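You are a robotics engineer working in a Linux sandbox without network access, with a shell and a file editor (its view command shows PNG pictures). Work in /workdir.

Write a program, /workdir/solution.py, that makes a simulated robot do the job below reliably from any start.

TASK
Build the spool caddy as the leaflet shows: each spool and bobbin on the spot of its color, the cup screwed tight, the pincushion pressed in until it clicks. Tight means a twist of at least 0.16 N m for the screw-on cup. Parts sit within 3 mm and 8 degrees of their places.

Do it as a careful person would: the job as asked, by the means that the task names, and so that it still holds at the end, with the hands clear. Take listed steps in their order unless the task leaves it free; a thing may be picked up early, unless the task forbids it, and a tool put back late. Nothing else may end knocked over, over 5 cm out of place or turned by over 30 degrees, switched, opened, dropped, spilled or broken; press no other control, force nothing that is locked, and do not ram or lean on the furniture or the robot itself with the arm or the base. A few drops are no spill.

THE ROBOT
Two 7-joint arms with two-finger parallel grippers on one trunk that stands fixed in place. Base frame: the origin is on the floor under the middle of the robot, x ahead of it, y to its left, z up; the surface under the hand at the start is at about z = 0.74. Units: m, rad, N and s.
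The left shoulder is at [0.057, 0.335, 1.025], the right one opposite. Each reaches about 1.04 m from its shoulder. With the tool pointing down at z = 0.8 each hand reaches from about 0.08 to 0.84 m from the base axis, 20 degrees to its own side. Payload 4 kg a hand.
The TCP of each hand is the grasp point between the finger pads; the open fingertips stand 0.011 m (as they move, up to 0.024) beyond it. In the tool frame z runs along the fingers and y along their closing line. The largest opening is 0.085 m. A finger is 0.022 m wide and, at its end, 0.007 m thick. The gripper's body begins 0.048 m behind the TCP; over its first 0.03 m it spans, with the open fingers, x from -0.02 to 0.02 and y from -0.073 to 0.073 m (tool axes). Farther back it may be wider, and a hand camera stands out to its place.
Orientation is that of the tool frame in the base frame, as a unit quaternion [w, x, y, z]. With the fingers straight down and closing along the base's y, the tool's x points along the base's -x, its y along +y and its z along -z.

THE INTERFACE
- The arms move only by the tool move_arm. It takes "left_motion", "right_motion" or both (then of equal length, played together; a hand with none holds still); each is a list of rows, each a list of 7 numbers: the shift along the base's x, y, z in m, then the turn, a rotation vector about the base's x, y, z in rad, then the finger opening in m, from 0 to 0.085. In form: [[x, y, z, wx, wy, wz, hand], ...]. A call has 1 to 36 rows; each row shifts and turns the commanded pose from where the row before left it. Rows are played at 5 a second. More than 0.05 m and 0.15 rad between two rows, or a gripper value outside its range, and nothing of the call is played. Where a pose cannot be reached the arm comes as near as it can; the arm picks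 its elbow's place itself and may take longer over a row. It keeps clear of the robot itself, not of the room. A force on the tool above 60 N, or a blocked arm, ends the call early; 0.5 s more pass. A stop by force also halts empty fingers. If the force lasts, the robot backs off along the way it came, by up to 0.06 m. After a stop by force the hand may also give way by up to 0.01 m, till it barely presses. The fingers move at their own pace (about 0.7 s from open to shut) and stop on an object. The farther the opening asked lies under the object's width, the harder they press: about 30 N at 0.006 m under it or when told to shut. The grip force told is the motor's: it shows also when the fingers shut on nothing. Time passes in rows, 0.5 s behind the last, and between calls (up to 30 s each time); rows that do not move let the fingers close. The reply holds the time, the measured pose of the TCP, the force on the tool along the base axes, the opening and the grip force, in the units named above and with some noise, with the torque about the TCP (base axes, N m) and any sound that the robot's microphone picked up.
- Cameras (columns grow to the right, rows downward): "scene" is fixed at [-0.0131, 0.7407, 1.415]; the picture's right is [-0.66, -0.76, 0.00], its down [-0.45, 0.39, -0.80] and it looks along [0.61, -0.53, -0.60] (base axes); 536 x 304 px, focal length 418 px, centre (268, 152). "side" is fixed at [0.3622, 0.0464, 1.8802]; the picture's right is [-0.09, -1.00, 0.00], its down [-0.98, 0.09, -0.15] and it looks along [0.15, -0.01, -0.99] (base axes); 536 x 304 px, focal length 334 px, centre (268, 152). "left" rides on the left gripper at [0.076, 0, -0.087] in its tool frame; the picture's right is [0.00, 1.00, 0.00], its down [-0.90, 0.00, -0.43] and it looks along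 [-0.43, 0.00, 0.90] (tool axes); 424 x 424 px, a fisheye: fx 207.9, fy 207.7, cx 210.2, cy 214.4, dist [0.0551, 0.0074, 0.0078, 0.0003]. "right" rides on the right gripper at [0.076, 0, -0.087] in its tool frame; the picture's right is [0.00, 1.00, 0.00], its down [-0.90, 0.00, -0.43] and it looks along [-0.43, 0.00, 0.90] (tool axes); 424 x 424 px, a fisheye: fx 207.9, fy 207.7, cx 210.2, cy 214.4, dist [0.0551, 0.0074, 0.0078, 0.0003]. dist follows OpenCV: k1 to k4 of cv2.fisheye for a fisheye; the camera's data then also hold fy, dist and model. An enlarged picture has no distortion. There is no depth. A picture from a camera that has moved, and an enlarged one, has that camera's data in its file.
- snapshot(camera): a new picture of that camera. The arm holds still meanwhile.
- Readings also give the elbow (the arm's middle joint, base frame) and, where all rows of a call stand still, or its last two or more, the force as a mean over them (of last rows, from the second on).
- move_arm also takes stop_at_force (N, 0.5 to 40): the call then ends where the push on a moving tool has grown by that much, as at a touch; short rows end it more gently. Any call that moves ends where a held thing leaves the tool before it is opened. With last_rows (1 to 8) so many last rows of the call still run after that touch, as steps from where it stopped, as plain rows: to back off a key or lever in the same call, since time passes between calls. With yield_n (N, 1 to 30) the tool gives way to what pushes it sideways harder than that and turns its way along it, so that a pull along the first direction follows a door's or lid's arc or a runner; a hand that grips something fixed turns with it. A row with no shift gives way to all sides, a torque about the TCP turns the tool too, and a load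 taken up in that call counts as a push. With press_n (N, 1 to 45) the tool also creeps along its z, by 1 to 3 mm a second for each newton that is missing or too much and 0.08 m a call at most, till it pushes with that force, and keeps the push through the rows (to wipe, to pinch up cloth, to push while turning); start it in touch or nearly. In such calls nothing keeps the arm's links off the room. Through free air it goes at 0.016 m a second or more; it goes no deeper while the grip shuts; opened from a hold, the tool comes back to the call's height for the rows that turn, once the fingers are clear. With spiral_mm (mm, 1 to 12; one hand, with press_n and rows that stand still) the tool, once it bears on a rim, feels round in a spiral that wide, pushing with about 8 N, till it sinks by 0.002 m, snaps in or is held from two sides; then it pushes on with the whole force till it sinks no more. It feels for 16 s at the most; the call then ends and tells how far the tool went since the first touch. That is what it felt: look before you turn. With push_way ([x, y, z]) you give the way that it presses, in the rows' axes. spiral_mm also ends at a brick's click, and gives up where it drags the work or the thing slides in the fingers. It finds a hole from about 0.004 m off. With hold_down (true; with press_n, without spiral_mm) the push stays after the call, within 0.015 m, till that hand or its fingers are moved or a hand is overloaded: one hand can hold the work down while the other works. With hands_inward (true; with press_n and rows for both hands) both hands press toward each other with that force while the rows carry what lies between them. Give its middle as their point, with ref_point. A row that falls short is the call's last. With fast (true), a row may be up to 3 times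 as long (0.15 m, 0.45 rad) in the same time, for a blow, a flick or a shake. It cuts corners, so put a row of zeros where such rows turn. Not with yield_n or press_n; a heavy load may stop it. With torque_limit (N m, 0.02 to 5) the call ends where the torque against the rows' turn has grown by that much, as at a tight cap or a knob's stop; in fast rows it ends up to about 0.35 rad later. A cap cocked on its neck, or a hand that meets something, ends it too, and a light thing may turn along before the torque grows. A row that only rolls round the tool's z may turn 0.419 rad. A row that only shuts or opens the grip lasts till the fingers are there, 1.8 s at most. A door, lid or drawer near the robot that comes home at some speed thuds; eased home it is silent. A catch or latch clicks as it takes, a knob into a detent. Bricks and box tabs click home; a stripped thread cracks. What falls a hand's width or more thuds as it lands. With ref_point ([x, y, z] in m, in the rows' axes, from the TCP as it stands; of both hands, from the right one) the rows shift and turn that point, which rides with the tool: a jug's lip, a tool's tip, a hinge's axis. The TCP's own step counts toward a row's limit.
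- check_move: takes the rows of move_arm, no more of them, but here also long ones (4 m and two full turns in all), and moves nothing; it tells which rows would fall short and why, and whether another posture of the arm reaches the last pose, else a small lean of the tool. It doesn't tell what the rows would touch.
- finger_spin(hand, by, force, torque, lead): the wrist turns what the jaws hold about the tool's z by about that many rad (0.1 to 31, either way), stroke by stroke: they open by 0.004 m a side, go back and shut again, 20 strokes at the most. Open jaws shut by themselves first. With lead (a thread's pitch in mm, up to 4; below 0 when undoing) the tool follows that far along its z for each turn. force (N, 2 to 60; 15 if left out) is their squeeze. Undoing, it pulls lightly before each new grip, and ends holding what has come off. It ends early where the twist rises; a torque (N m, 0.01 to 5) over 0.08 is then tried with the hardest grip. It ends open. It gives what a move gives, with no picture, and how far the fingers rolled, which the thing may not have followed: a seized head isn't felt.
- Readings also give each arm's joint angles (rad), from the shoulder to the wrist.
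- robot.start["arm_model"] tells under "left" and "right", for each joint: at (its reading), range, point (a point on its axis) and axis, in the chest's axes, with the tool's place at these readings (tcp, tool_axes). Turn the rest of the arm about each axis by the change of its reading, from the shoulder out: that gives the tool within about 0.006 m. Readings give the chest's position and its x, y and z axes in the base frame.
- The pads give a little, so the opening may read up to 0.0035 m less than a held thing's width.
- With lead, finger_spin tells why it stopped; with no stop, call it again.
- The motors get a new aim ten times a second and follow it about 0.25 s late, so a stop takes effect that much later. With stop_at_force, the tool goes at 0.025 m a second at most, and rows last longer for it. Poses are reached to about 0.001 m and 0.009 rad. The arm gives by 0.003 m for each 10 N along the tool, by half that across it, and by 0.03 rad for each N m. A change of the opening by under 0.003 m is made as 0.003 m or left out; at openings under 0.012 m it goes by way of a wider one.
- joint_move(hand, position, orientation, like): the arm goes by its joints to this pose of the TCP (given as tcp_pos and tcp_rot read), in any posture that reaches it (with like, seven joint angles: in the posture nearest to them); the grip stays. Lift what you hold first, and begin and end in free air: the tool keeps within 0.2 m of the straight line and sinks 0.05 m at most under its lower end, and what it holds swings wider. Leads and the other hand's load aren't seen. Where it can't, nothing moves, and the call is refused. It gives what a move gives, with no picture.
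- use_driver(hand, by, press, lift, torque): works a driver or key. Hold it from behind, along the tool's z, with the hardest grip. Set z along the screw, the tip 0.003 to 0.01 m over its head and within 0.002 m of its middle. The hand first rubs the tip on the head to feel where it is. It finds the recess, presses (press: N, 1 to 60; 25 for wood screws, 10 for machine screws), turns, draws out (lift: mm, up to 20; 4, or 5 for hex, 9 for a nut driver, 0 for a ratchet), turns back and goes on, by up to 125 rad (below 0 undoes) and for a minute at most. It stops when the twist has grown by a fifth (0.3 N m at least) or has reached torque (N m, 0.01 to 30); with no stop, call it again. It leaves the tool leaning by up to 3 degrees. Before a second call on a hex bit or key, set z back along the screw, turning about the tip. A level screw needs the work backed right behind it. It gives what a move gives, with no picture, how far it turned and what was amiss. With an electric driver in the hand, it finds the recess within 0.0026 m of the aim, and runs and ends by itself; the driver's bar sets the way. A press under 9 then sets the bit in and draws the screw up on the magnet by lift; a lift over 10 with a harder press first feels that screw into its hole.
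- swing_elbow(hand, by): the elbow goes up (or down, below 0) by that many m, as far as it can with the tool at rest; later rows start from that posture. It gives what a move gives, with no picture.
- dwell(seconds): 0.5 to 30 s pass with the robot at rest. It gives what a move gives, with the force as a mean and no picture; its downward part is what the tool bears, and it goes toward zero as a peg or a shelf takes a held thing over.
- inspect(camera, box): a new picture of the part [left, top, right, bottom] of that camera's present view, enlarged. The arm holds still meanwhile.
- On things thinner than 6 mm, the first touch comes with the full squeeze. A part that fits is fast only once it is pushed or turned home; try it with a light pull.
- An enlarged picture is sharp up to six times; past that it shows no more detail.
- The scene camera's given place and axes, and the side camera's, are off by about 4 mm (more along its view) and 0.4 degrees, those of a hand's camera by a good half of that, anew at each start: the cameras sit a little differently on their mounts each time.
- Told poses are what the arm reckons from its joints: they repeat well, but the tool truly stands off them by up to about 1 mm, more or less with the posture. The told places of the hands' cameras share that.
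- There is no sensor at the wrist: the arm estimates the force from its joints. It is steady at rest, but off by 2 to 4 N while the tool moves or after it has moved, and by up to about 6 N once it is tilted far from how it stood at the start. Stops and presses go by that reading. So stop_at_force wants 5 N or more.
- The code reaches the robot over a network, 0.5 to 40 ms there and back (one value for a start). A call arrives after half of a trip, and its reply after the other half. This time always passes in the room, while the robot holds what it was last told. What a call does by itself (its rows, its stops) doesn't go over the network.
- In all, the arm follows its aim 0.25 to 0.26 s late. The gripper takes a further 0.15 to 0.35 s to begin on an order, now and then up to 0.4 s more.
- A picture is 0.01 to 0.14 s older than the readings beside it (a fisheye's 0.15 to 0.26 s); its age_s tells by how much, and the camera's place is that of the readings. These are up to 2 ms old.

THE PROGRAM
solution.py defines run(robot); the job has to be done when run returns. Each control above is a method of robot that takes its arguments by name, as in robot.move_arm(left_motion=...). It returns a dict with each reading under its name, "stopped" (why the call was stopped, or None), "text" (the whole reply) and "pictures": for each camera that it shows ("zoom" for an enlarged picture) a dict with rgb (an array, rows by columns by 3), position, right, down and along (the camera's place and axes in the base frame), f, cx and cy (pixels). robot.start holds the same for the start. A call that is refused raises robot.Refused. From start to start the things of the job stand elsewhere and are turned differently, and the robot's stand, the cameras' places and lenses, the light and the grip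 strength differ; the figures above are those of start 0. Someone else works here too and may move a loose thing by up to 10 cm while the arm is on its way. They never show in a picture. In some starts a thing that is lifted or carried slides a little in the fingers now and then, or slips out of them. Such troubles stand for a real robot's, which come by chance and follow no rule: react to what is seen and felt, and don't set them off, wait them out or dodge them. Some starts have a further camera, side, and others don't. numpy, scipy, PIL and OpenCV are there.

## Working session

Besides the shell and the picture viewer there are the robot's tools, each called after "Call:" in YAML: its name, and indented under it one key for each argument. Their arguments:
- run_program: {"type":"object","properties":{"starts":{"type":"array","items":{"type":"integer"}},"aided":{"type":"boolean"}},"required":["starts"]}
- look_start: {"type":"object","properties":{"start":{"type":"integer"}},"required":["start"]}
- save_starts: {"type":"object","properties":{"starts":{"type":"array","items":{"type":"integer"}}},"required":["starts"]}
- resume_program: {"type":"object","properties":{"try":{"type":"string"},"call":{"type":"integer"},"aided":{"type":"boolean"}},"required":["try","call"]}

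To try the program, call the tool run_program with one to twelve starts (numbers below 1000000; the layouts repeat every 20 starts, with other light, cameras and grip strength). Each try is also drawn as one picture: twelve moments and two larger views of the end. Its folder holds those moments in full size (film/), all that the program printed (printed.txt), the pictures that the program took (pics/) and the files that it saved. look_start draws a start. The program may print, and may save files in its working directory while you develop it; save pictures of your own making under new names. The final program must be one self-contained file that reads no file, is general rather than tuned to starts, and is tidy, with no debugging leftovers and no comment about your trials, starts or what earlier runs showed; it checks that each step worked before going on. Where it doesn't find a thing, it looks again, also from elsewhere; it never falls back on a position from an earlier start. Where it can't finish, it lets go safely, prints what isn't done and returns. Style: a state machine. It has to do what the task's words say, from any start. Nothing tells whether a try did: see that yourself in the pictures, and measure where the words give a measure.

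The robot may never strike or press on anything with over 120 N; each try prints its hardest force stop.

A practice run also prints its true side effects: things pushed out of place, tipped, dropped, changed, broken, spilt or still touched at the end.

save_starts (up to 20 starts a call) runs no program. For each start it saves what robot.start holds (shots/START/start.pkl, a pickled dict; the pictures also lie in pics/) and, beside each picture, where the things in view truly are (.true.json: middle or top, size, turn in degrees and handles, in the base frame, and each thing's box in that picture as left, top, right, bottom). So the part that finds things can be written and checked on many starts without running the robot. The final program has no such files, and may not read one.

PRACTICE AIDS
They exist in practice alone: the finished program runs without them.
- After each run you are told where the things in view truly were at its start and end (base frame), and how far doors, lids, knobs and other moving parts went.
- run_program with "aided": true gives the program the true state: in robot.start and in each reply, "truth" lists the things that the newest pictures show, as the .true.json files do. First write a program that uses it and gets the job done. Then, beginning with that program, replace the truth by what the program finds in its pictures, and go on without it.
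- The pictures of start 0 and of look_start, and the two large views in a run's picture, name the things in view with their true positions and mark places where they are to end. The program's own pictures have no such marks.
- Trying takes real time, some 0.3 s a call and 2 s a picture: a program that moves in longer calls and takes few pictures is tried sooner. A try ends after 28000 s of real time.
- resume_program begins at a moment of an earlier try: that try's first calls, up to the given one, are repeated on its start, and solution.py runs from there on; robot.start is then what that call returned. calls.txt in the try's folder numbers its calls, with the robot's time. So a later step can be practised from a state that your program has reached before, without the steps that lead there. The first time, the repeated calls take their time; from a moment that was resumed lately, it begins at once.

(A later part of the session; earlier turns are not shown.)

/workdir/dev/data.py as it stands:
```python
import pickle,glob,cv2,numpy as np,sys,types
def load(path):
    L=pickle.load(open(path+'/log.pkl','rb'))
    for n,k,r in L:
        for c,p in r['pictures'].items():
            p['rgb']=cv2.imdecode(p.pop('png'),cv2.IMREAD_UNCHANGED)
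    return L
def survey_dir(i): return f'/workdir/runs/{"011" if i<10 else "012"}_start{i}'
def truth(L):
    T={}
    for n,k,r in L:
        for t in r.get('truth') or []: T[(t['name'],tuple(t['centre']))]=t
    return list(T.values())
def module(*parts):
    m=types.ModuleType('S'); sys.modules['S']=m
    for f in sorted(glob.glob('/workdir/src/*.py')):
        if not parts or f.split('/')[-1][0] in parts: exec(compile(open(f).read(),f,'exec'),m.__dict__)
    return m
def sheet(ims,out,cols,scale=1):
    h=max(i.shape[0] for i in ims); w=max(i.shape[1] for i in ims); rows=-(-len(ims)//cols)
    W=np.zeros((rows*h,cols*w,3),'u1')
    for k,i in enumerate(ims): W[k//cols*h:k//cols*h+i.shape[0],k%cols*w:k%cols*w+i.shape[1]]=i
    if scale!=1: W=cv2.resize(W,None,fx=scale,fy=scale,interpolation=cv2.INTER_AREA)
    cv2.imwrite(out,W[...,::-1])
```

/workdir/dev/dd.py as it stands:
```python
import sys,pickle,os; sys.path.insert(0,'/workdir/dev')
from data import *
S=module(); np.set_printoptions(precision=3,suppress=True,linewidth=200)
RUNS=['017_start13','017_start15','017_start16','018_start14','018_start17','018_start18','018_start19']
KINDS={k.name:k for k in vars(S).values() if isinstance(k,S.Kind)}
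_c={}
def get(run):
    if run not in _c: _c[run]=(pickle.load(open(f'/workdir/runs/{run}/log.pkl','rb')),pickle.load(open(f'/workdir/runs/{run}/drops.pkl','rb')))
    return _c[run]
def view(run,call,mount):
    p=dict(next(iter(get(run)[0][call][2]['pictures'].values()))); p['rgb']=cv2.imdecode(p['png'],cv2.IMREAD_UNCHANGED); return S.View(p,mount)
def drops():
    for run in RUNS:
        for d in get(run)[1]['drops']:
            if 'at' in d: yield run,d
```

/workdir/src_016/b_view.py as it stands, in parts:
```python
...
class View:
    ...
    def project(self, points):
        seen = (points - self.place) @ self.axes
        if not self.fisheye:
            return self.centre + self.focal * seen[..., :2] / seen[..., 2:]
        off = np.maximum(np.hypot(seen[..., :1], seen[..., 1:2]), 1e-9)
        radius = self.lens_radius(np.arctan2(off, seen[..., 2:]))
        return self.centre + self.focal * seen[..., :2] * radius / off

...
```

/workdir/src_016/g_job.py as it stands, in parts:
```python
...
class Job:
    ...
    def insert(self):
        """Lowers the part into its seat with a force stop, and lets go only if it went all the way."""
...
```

View /workdir/tmp/a.png

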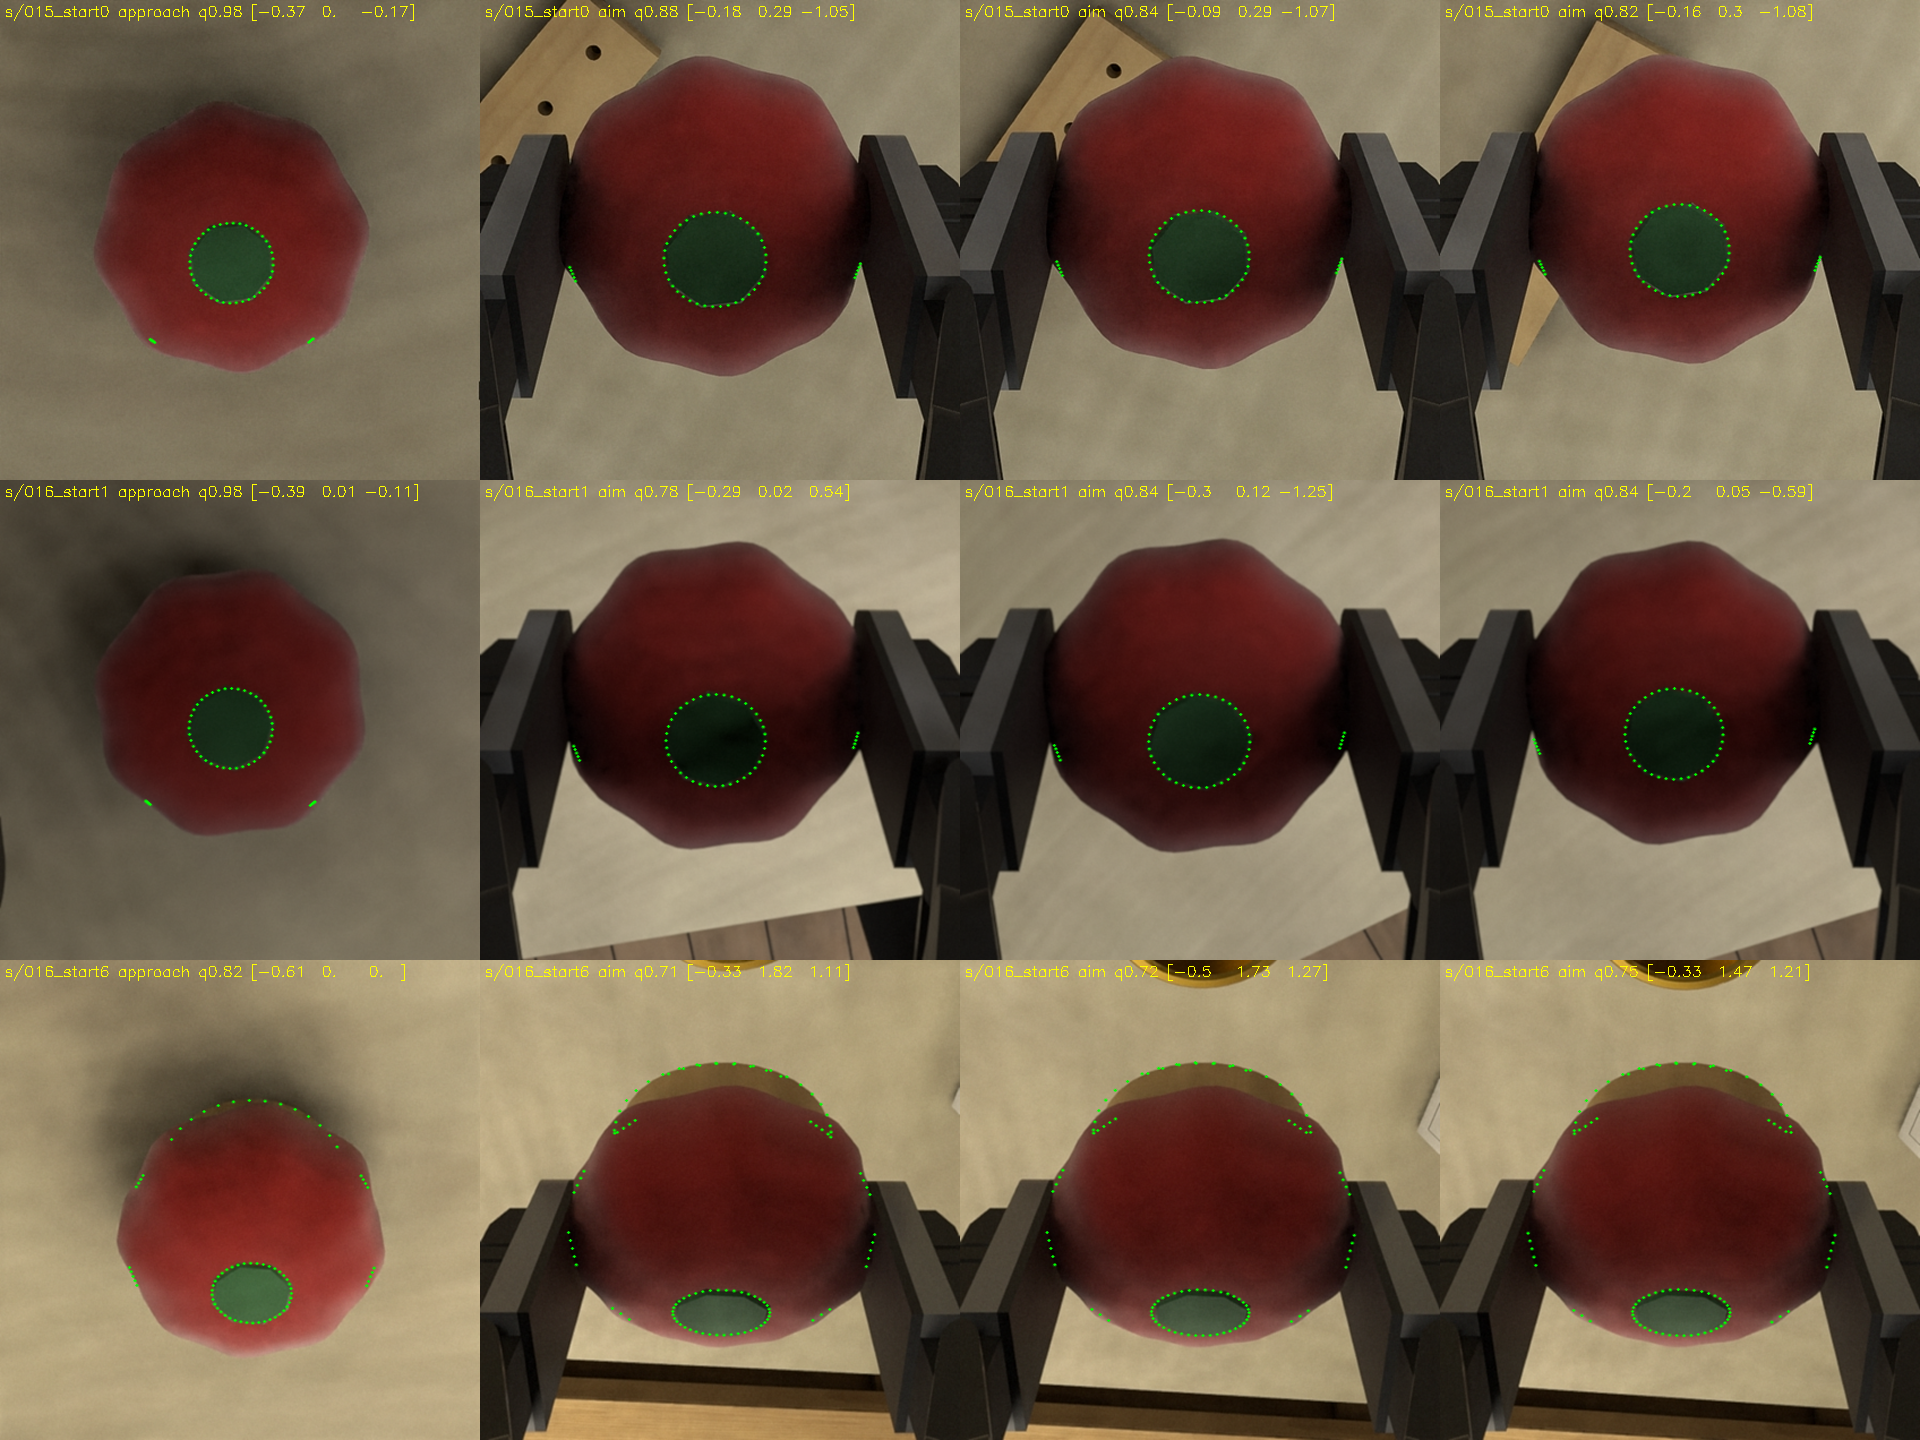

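```bash
cd /workdir && for r in runs/01[3-9]_*; do echo "== $r $(grep -c '^==' $r/log.txt 2>/dev/null)"; grep '^!!' $r/log.txt 2>/dev/null | cut -c1-120 | uniq -c | head -7; done; ls runs/016_start0; cat dev/drops.py
```

```text
== runs/013_start0 0
== runs/014_start0 4
== runs/015_start0 182
      1 !! approach (red spool): the red spool is no longer where it was
      6 !! insert (pincushion): it does not go into its seat
      1 !! set_down (pincushion): the left arm was stopped: stopped in row 13 (left hand): the held thing left the tool; the com
      1 !! Not done: pincushion
== runs/015_start1 64
      1 !! insert (pin): the left arm was stopped: stopped in row 8 (left hand): the held thing left the tool; the commanded pos
      1 !! grip (pin): the left arm was stopped: stopped in row 6 (left hand): the held thing left the tool; the commanded pose 
     10 !! choose (pin): it is not in sight or not in reach
      1 !! Not done: pin, pin, red spool, yellow spool, green spool, blue spool, purple spool, column, deck, red bobbin, yellow 
== runs/015_start2 114
      1 !! check (cup): it does not sit in its place
== runs/016_start0 211
      3 !! insert (pin): it does not go into its seat
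      1 !! aim (pin): the left arm was stopped: stopped in row 13 (left hand): the held thing left the tool; the commanded pose 
      1 !! insert (pin): it does not go into its seat
      1 !! survey (pin): the left arm was stopped: stopped in row 4 (left hand): the held thing left the tool; the commanded pos
      1 !! aim (red bobbin): the right arm was stopped: stopped in row 9 (right hand): the held thing left the tool; the command
      6 !! insert (pincushion): it does not go into its seat
      1 !! Not done: pincushion
== runs/016_start1 150
      1 !! insert (pincushion): it does not go into its seat
      4 !! aim (pincushion): the base is no longer where it was
      1 !! insert (pincushion): it does not go into its seat
      1 !! Not done: pincushion
== runs/016_start10 180
      6 !! insert (pincushion): it does not go into its seat
      1 !! set_down (pincushion): the left arm was stopped: stopped in row 13 (left hand): the held thing left the tool; the com
      1 !! Not done: pincushion
== runs/016_start11 133
      2 !! aim (pin): the pin does not show between the fingers
      1 !! aim (red bobbin): the red bobbin does not show between the fingers
      1 !! The caddy is built.
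== runs/016_start12 155
      6 !! press (pincushion): no click was heard
      1 !! Not done: pincushion
== runs/016_start3 115
      2 !! insert (pin): it does not go into its seat
      1 !! aim (pin): the yellow bobbin is no longer where it was
      3 !! insert (pin): it does not go into its seat
      1 !! aim (pin): the pin does not show between the fingers
      2 !! insert (pin): it does not go into its seat
      1 !! Not done: pin, red spool, yellow spool, green spool, blue spool, purple spool, column, deck, red bobbin, yellow bobbi
== runs/016_start4 173
      4 !! aim (pin): the pin does not show between the fingers
      2 !! insert (pincushion): it does not go into its seat
      1 !! survey (pincushion): the left arm was stopped: stopped in row 11 (left hand): the held thing left the tool; the comma
      3 !! approach (pincushion): the pincushion does not show where it was expected
      1 !! Not done: pincushion
== runs/016_start5 60
      1 !! aim (pin): the pin does not show between the fingers
      1 !! insert (pin): it does not go into its seat
      4 !! aim (pin): the pin does not show between the fingers
      1 !! Not done: pin, red spool, yellow spool, green spool, blue spool, purple spool, column, deck, red bobbin, yellow bobbi
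== runs/016_start6 142
      1 !! insert (pincushion): it does not go into its seat
      1 !! The caddy is built.
== runs/016_start7 138
      1 !! grip (deck): the right arm was stopped: stopped in row 6 (right hand): the held thing left the tool; the commanded po
      1 !! aim (purple bobbin): the left arm was stopped: stopped in row 11 (left hand): the held thing left the tool; the comma
      1 !! grip (cup): the fingers did not close on the cup
      1 !! The caddy is built.
== runs/016_start8 179
      3 !! insert (pin): it does not go into its seat
      1 !! survey (pin): the left arm was stopped: stopped in row 15 (left hand): the held thing left the tool; the commanded po
      4 !! press (pincushion): no click was heard
      1 !! check (pincushion): it does not sit in its place
      1 !! press (pincushion): no click was heard
      1 !! Not done: pincushion
== runs/016_start9 136
      1 !! grip (red spool): the fingers did not close on the spool
      1 !! grip (deck): the left arm was stopped: stopped in row 6 (left hand): the held thing left the tool; the commanded pose
      1 !! The caddy is built.
== runs/017_start13 0
      1 !! pin the left arm fell short of its pose
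      1 !! yellow spool the left arm fell short of its pose
      1 !! purple bobbin the right arm fell short of its pose
      1 !! yellow bobbin the right arm fell short of its pose
      1 !! column the right arm fell short of its pose
      1 !! deck the right arm fell short of its pose
      1 !! cup the right arm fell short of its pose
== runs/017_start14 0
      1 !! pin the left arm fell short of its pose
== runs/017_start15 0
      1 !! yellow spool the left arm fell short of its pose
      1 !! red spool the left arm fell short of its pose
      1 !! deck the right arm fell short of its pose
      1 !! cup the right arm fell short of its pose
      1 !! pincushion the left arm fell short of its pose
== runs/017_start16 0
      1 !! pin the left arm fell short of its pose
      1 !! blue spool the fingers did not close on the spool
      1 !! purple bobbin the right arm fell short of its pose
      1 !! yellow bobbin the right arm fell short of its pose
      1 !! column the right arm fell short of its pose
      1 !! deck the right arm fell short of its pose
      1 !! cup the right arm fell short of its pose
== runs/018_start14 0
      1 !! pin the left arm was stopped: stopped in row 6 (left hand): the held thing left the tool; the commanded pose is now t
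      1 !! cup the cup does not show where it was expected
      1 !! pincushion the right arm fell short of its pose
== runs/018_start17 0
      1 !! pin the left arm was stopped: stopped in row 6 (left hand): the held thing left the tool; the commanded pose is now t
      1 !! yellow spool the left arm was stopped: stopped in row 11 (left hand): the held thing left the tool; the commanded pos
      1 !! purple bobbin the right arm was stopped: stopped in row 8 (right hand): the held thing left the tool; the commanded p
== runs/018_start18 0
      1 !! pincushion the left arm fell short of its pose
== runs/018_start19 0
      1 !! blue spool the left arm fell short of its pose
      1 !! red spool the fingers did not close on the spool
== runs/019_start16 0
== runs/019_start19 0
calls.txt
film
film.png
log.pkl
log.txt
meas.pkl
pics
printed.txt
solution.py
import sys,pickle,numpy as np,glob
for run in sys.argv[1:]:
    L=pickle.load(open(run+'/log.pkl','rb'))
    for i,(n,k,r) in enumerate(L):
        if (r.get('stopped') and 'left the tool' in r['stopped']) or r.get('heard'):
            h=k.get('hand') or ('left' if 'left_motion' in k else 'right')
            print(run[-8:],i,r.get('time'),h,r.get(h+'_tcp_pos'),r.get(h+'_opening'),r.get(h+'_grip_force'),(r.get('stopped') or '')[:60],r.get('heard'))
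```

```bash
cd /workdir && cat > tmp/p5.py <<'E'
import sys; sys.path.insert(0,'dev')
from dd import *
ims=[]
for run,d in drops():
    print(run,d['part'],d['at'],d['truth'].get('tilt'),d['truth'].get('yaw'),len(d['calls']),'moved %.3f'%np.linalg.norm((d['at']-d['spot'])[:2]))
    if d['part'][0]=='pin':
        v=view(run,d['calls'][0],d['mount']); u=v.project(d['at']).astype(int)
        im=cv2.copyMakeBorder(v.rgb,60,60,60,60,0)[u[1]:u[1]+120,u[0]:u[0]+120]
        ims.append(cv2.resize(im,None,fx=3,fy=3,interpolation=cv2.INTER_CUBIC))
sheet(ims,'tmp/a.png',5)
E
python3 tmp/p5.py
```

```text
017_start13 ('pin', 'purple') [0.357 0.137 0.743] 90 75.0 5 moved 0.029
017_start13 ('spool', 'blue') [0.428 0.292 0.756] 90 104.0 5 moved 0.049
017_start13 ('bobbin', 'green') [ 0.264 -0.112  0.746] 0 82.0 3 moved 0.134
017_start15 ('pin', 'red') [ 0.482 -0.198  0.743] 90 108.0 5 moved 0.148
017_start15 ('pin', 'purple') [ 0.685 -0.098  0.765] 90 -92.0 5 moved 0.020
017_start15 ('bobbin', 'purple') [ 0.64  -0.079  0.768] 0 43.0 5 moved 0.004
017_start15 ('bobbin', 'yellow') [0.671 0.018 0.746] 0 110.0 5 moved 0.093
017_start15 ('column', 'walnut') [ 0.372 -0.013  0.757] 90 167.0 5 moved 0.034
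017_start16 ('pin', 'purple') [0.351 0.069 0.743] 90 -136.0 5 moved 0.031
017_start16 ('spool', 'yellow') [ 0.354 -0.02   0.756] 90 -163.0 5 moved 0.084
017_start16 ('spool', 'red') [0.479 0.216 0.756] 90 161.0 5 moved 0.041
017_start16 ('bobbin', 'green') [0.662 0.067 0.746] 0 -103.0 5 moved 0.158
018_start14 ('pin', 'purple') [ 0.698 -0.051  0.765] 90 13.0 3 moved 0.027
018_start14 ('spool', 'yellow') [0.678 0.4   0.756] 90 -107.0 5 moved 0.058
018_start14 ('spool', 'blue') [ 0.593 -0.27   0.756] 90 116.0 1 moved 0.127
018_start14 ('spool', 'red') [ 0.61  -0.148  0.762] 180 144.0 5 moved 0.109
018_start14 ('bobbin', 'green') [ 0.556 -0.396  0.746] 180 -27.0 5 moved 0.062
018_start14 ('bobbin', 'purple') [ 0.813 -0.383  0.746] 0 -161.0 3 moved 0.064
018_start14 ('bobbin', 'yellow') [ 0.709 -0.03   0.768] 0 -165.0 5 moved 0.004
018_start17 ('pin', 'purple') [0.374 0.105 0.743] 90 -146.0 5 moved 0.093
018_start17 ('spool', 'blue') [ 0.658 -0.328  0.756] 90 -74.0 5 moved 0.058
018_start17 ('spool', 'red') [ 0.436 -0.073  0.784] 0 11.0 5 moved 0.008
018_start17 ('bobbin', 'green') [ 0.661 -0.123  0.75 ] 90 139.0 5 moved 0.062
018_start17 ('bobbin', 'yellow') [ 0.413 -0.059  0.772] 90 151.0 5 moved 0.004
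018_start18 ('pin', 'red') [0.467 0.41  0.743] 90 54.0 5 moved 0.059
018_start18 ('pin', 'purple') [ 0.393 -0.237  0.765] 90 -116.0 5 moved 0.035
018_start18 ('spool', 'blue') [0.633 0.154 0.756] 90 -72.0 3 moved 0.017
018_start18 ('spool', 'red') [ 0.496 -0.287  0.778] 90 -110.0 3 moved 0.069
018_start18 ('bobbin', 'green') [0.477 0.225 0.746] 180 -40.0 5 moved 0.045
018_start18 ('bobbin', 'purple') [0.754 0.004 0.746] 0 -173.0 1 moved 0.065
018_start19 ('pin', 'red') [0.486 0.034 0.743] 90 39.0 5 moved 0.043
018_start19 ('pin', 'purple') [0.628 0.012 0.765] 90 75.0 5 moved 0.026
018_start19 ('spool', 'yellow') [ 0.777 -0.051  0.756] 90 97.0 1 moved 0.155
018_start19 ('bobbin', 'green') [ 0.568 -0.421  0.746] 0 -52.0 5 moved 0.019
018_start19 ('bobbin', 'purple') [ 0.741 -0.484  0.746] 0 43.0 5 moved 0.039
018_start19 ('bobbin', 'yellow') [ 0.717 -0.013  0.746] 0 127.0 5 moved 0.074
```

View /workdir/tmp/a.png

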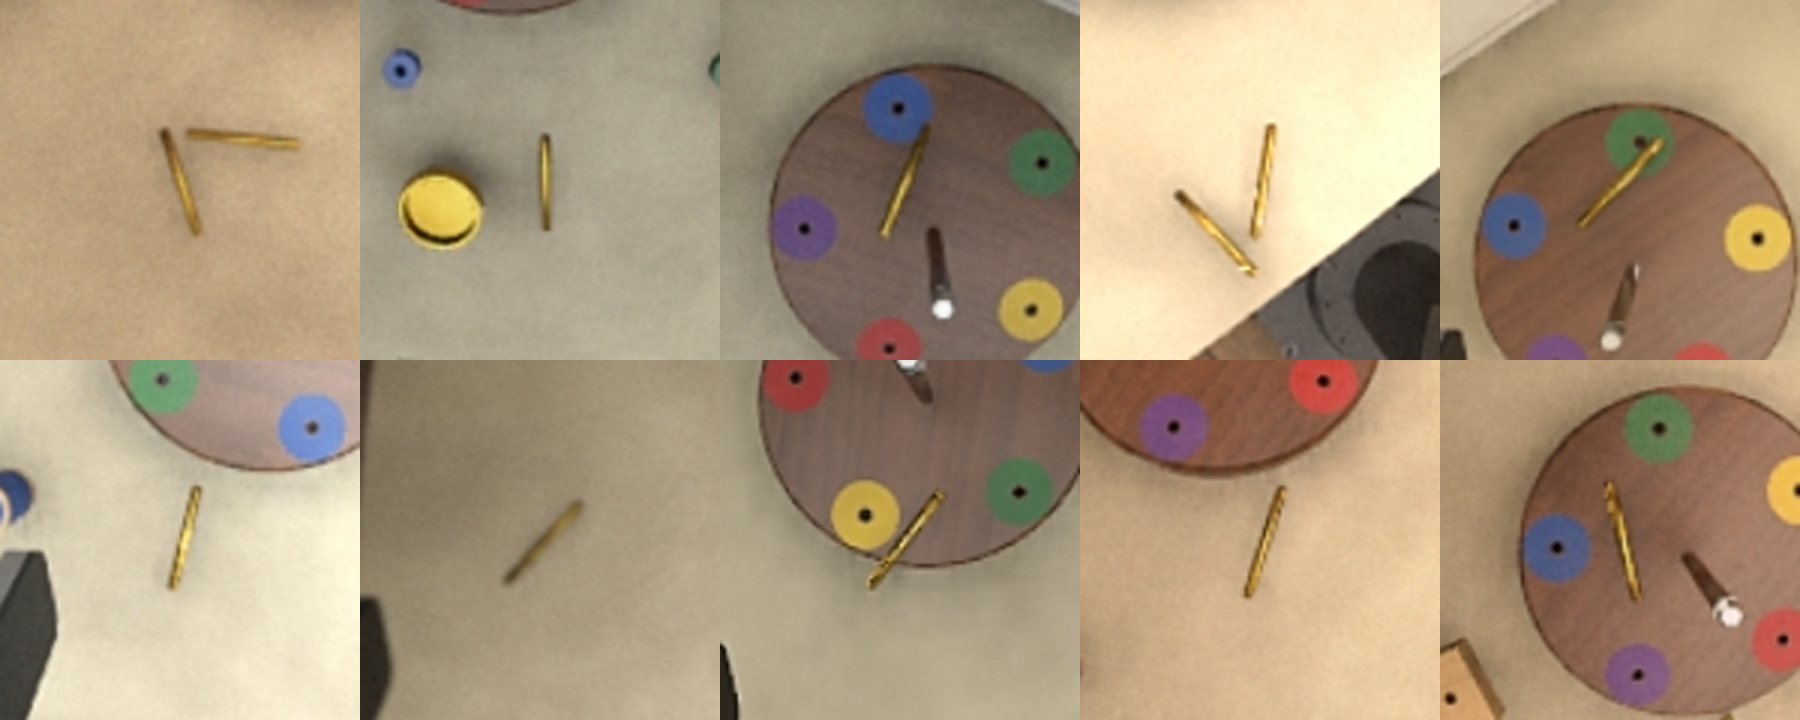

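```bash
cd /workdir && python3 - <<'E'
import pickle,glob,collections
C=collections.Counter()
for run in glob.glob('runs/01[5-9]_*'):
    L=pickle.load(open(run+'/log.pkl','rb'))
    for n,k,r in L:
        if r.get('heard'): C[repr(r['heard'])[:100],n]+=1
        if r.get('stopped'): C[__import__('re').sub(r'[-\d.]+','#',r['stopped'])[:150],n]+=1
for k,v in C.most_common(): print(v,k)
print([k for k in L[5][2]])
E
grep -h "^    R" runs/016_start{6,7,9,11}/log.txt | sed -E 's/R (red|yellow|green|blue|purple) /R /' | awk '{print $2, $NF}' | tr -d ']' | awk '{a[$1]=a[$1]" "sprintf("%.1f",$2)} END{for(k in a) print k, a[k]}'
```

```text
152 ("stopped in row # (left hand): the force on the tool changed by as much as was asked; the commanded pose now lies on the row's line, as far along as th", 'move_arm')
42 ("'thud'", 'move_arm')
22 ('stopped in row # (left hand): the torque grew by the amount asked; the commanded pose is now the measured one', 'move_arm')
13 ('stopped in row # (left hand): the held thing left the tool; the commanded pose is now the measured one', 'move_arm')
9 ('stopped in row # (right hand): the torque grew by the amount asked; the commanded pose is now the measured one', 'move_arm')
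7 ("'snap'", 'move_arm')
7 ("stopped in row # (right hand): the force on the tool changed by as much as was asked; the commanded pose now lies on the row's line, as far along as t", 'move_arm')
6 ('stopped in row # (right hand): the arm was blocked; the commanded pose is now the measured one', 'move_arm')
3 ('stopped in row # (right hand): the held thing left the tool; the commanded pose is now the measured one', 'move_arm')
2 ("'thud, thud'", 'move_arm')
1 ("'pop, thud'", 'swing_elbow')
['stopped', 'text', 'time', 'left_tcp_pos', 'left_tcp_rot', 'left_contact_force', 'left_mean force', 'left_wrist_torque', 'left_opening', 'left_grip_force', 'left_joint angles', 'left_elbow', 'right_tcp_pos', 'right_tcp_rot', 'right_contact_force', 'right_mean force', 'right_wrist_torque', 'right_opening', 'right_grip_force', 'right_joint angles', 'right_elbow', "left joints allow a turn about the tool's z of", 'chest position', 'chest axes', 'truth', 'pictures']
column  -0.4 -0.3 0.1 -0.3
bobbin  -0.7 -1.3 0.2 -1.2 -1.5 -0.8 -0.9 -0.5 -1.0 -0.8 -0.7 -1.8 -0.5 -1.0 -1.3 -0.9 -0.3 -0.6 -0.5 -0.8
spool  0.0 -0.1 0.3 -0.3 -0.7 -0.6 -0.5 -0.3 -0.0 -0.3 -0.4 0.2 -0.4 -0.8 -0.3 -0.3 0.2 -0.0 0.2 0.1
pincushion  3.1 0.0 3.7 3.3
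deck  0.1 0.0 -0.3 -0.0
pin  0.1 -1.0 -1.2 -0.8 0.2 -0.8 0.2 -1.5 -1.1 0.1 -0.4 -1.0 -1.4 -1.9 -0.4 0.1 -0.4 -0.4 0.3 -1.3
cup  7.6 7.9 0.0 7.9
```

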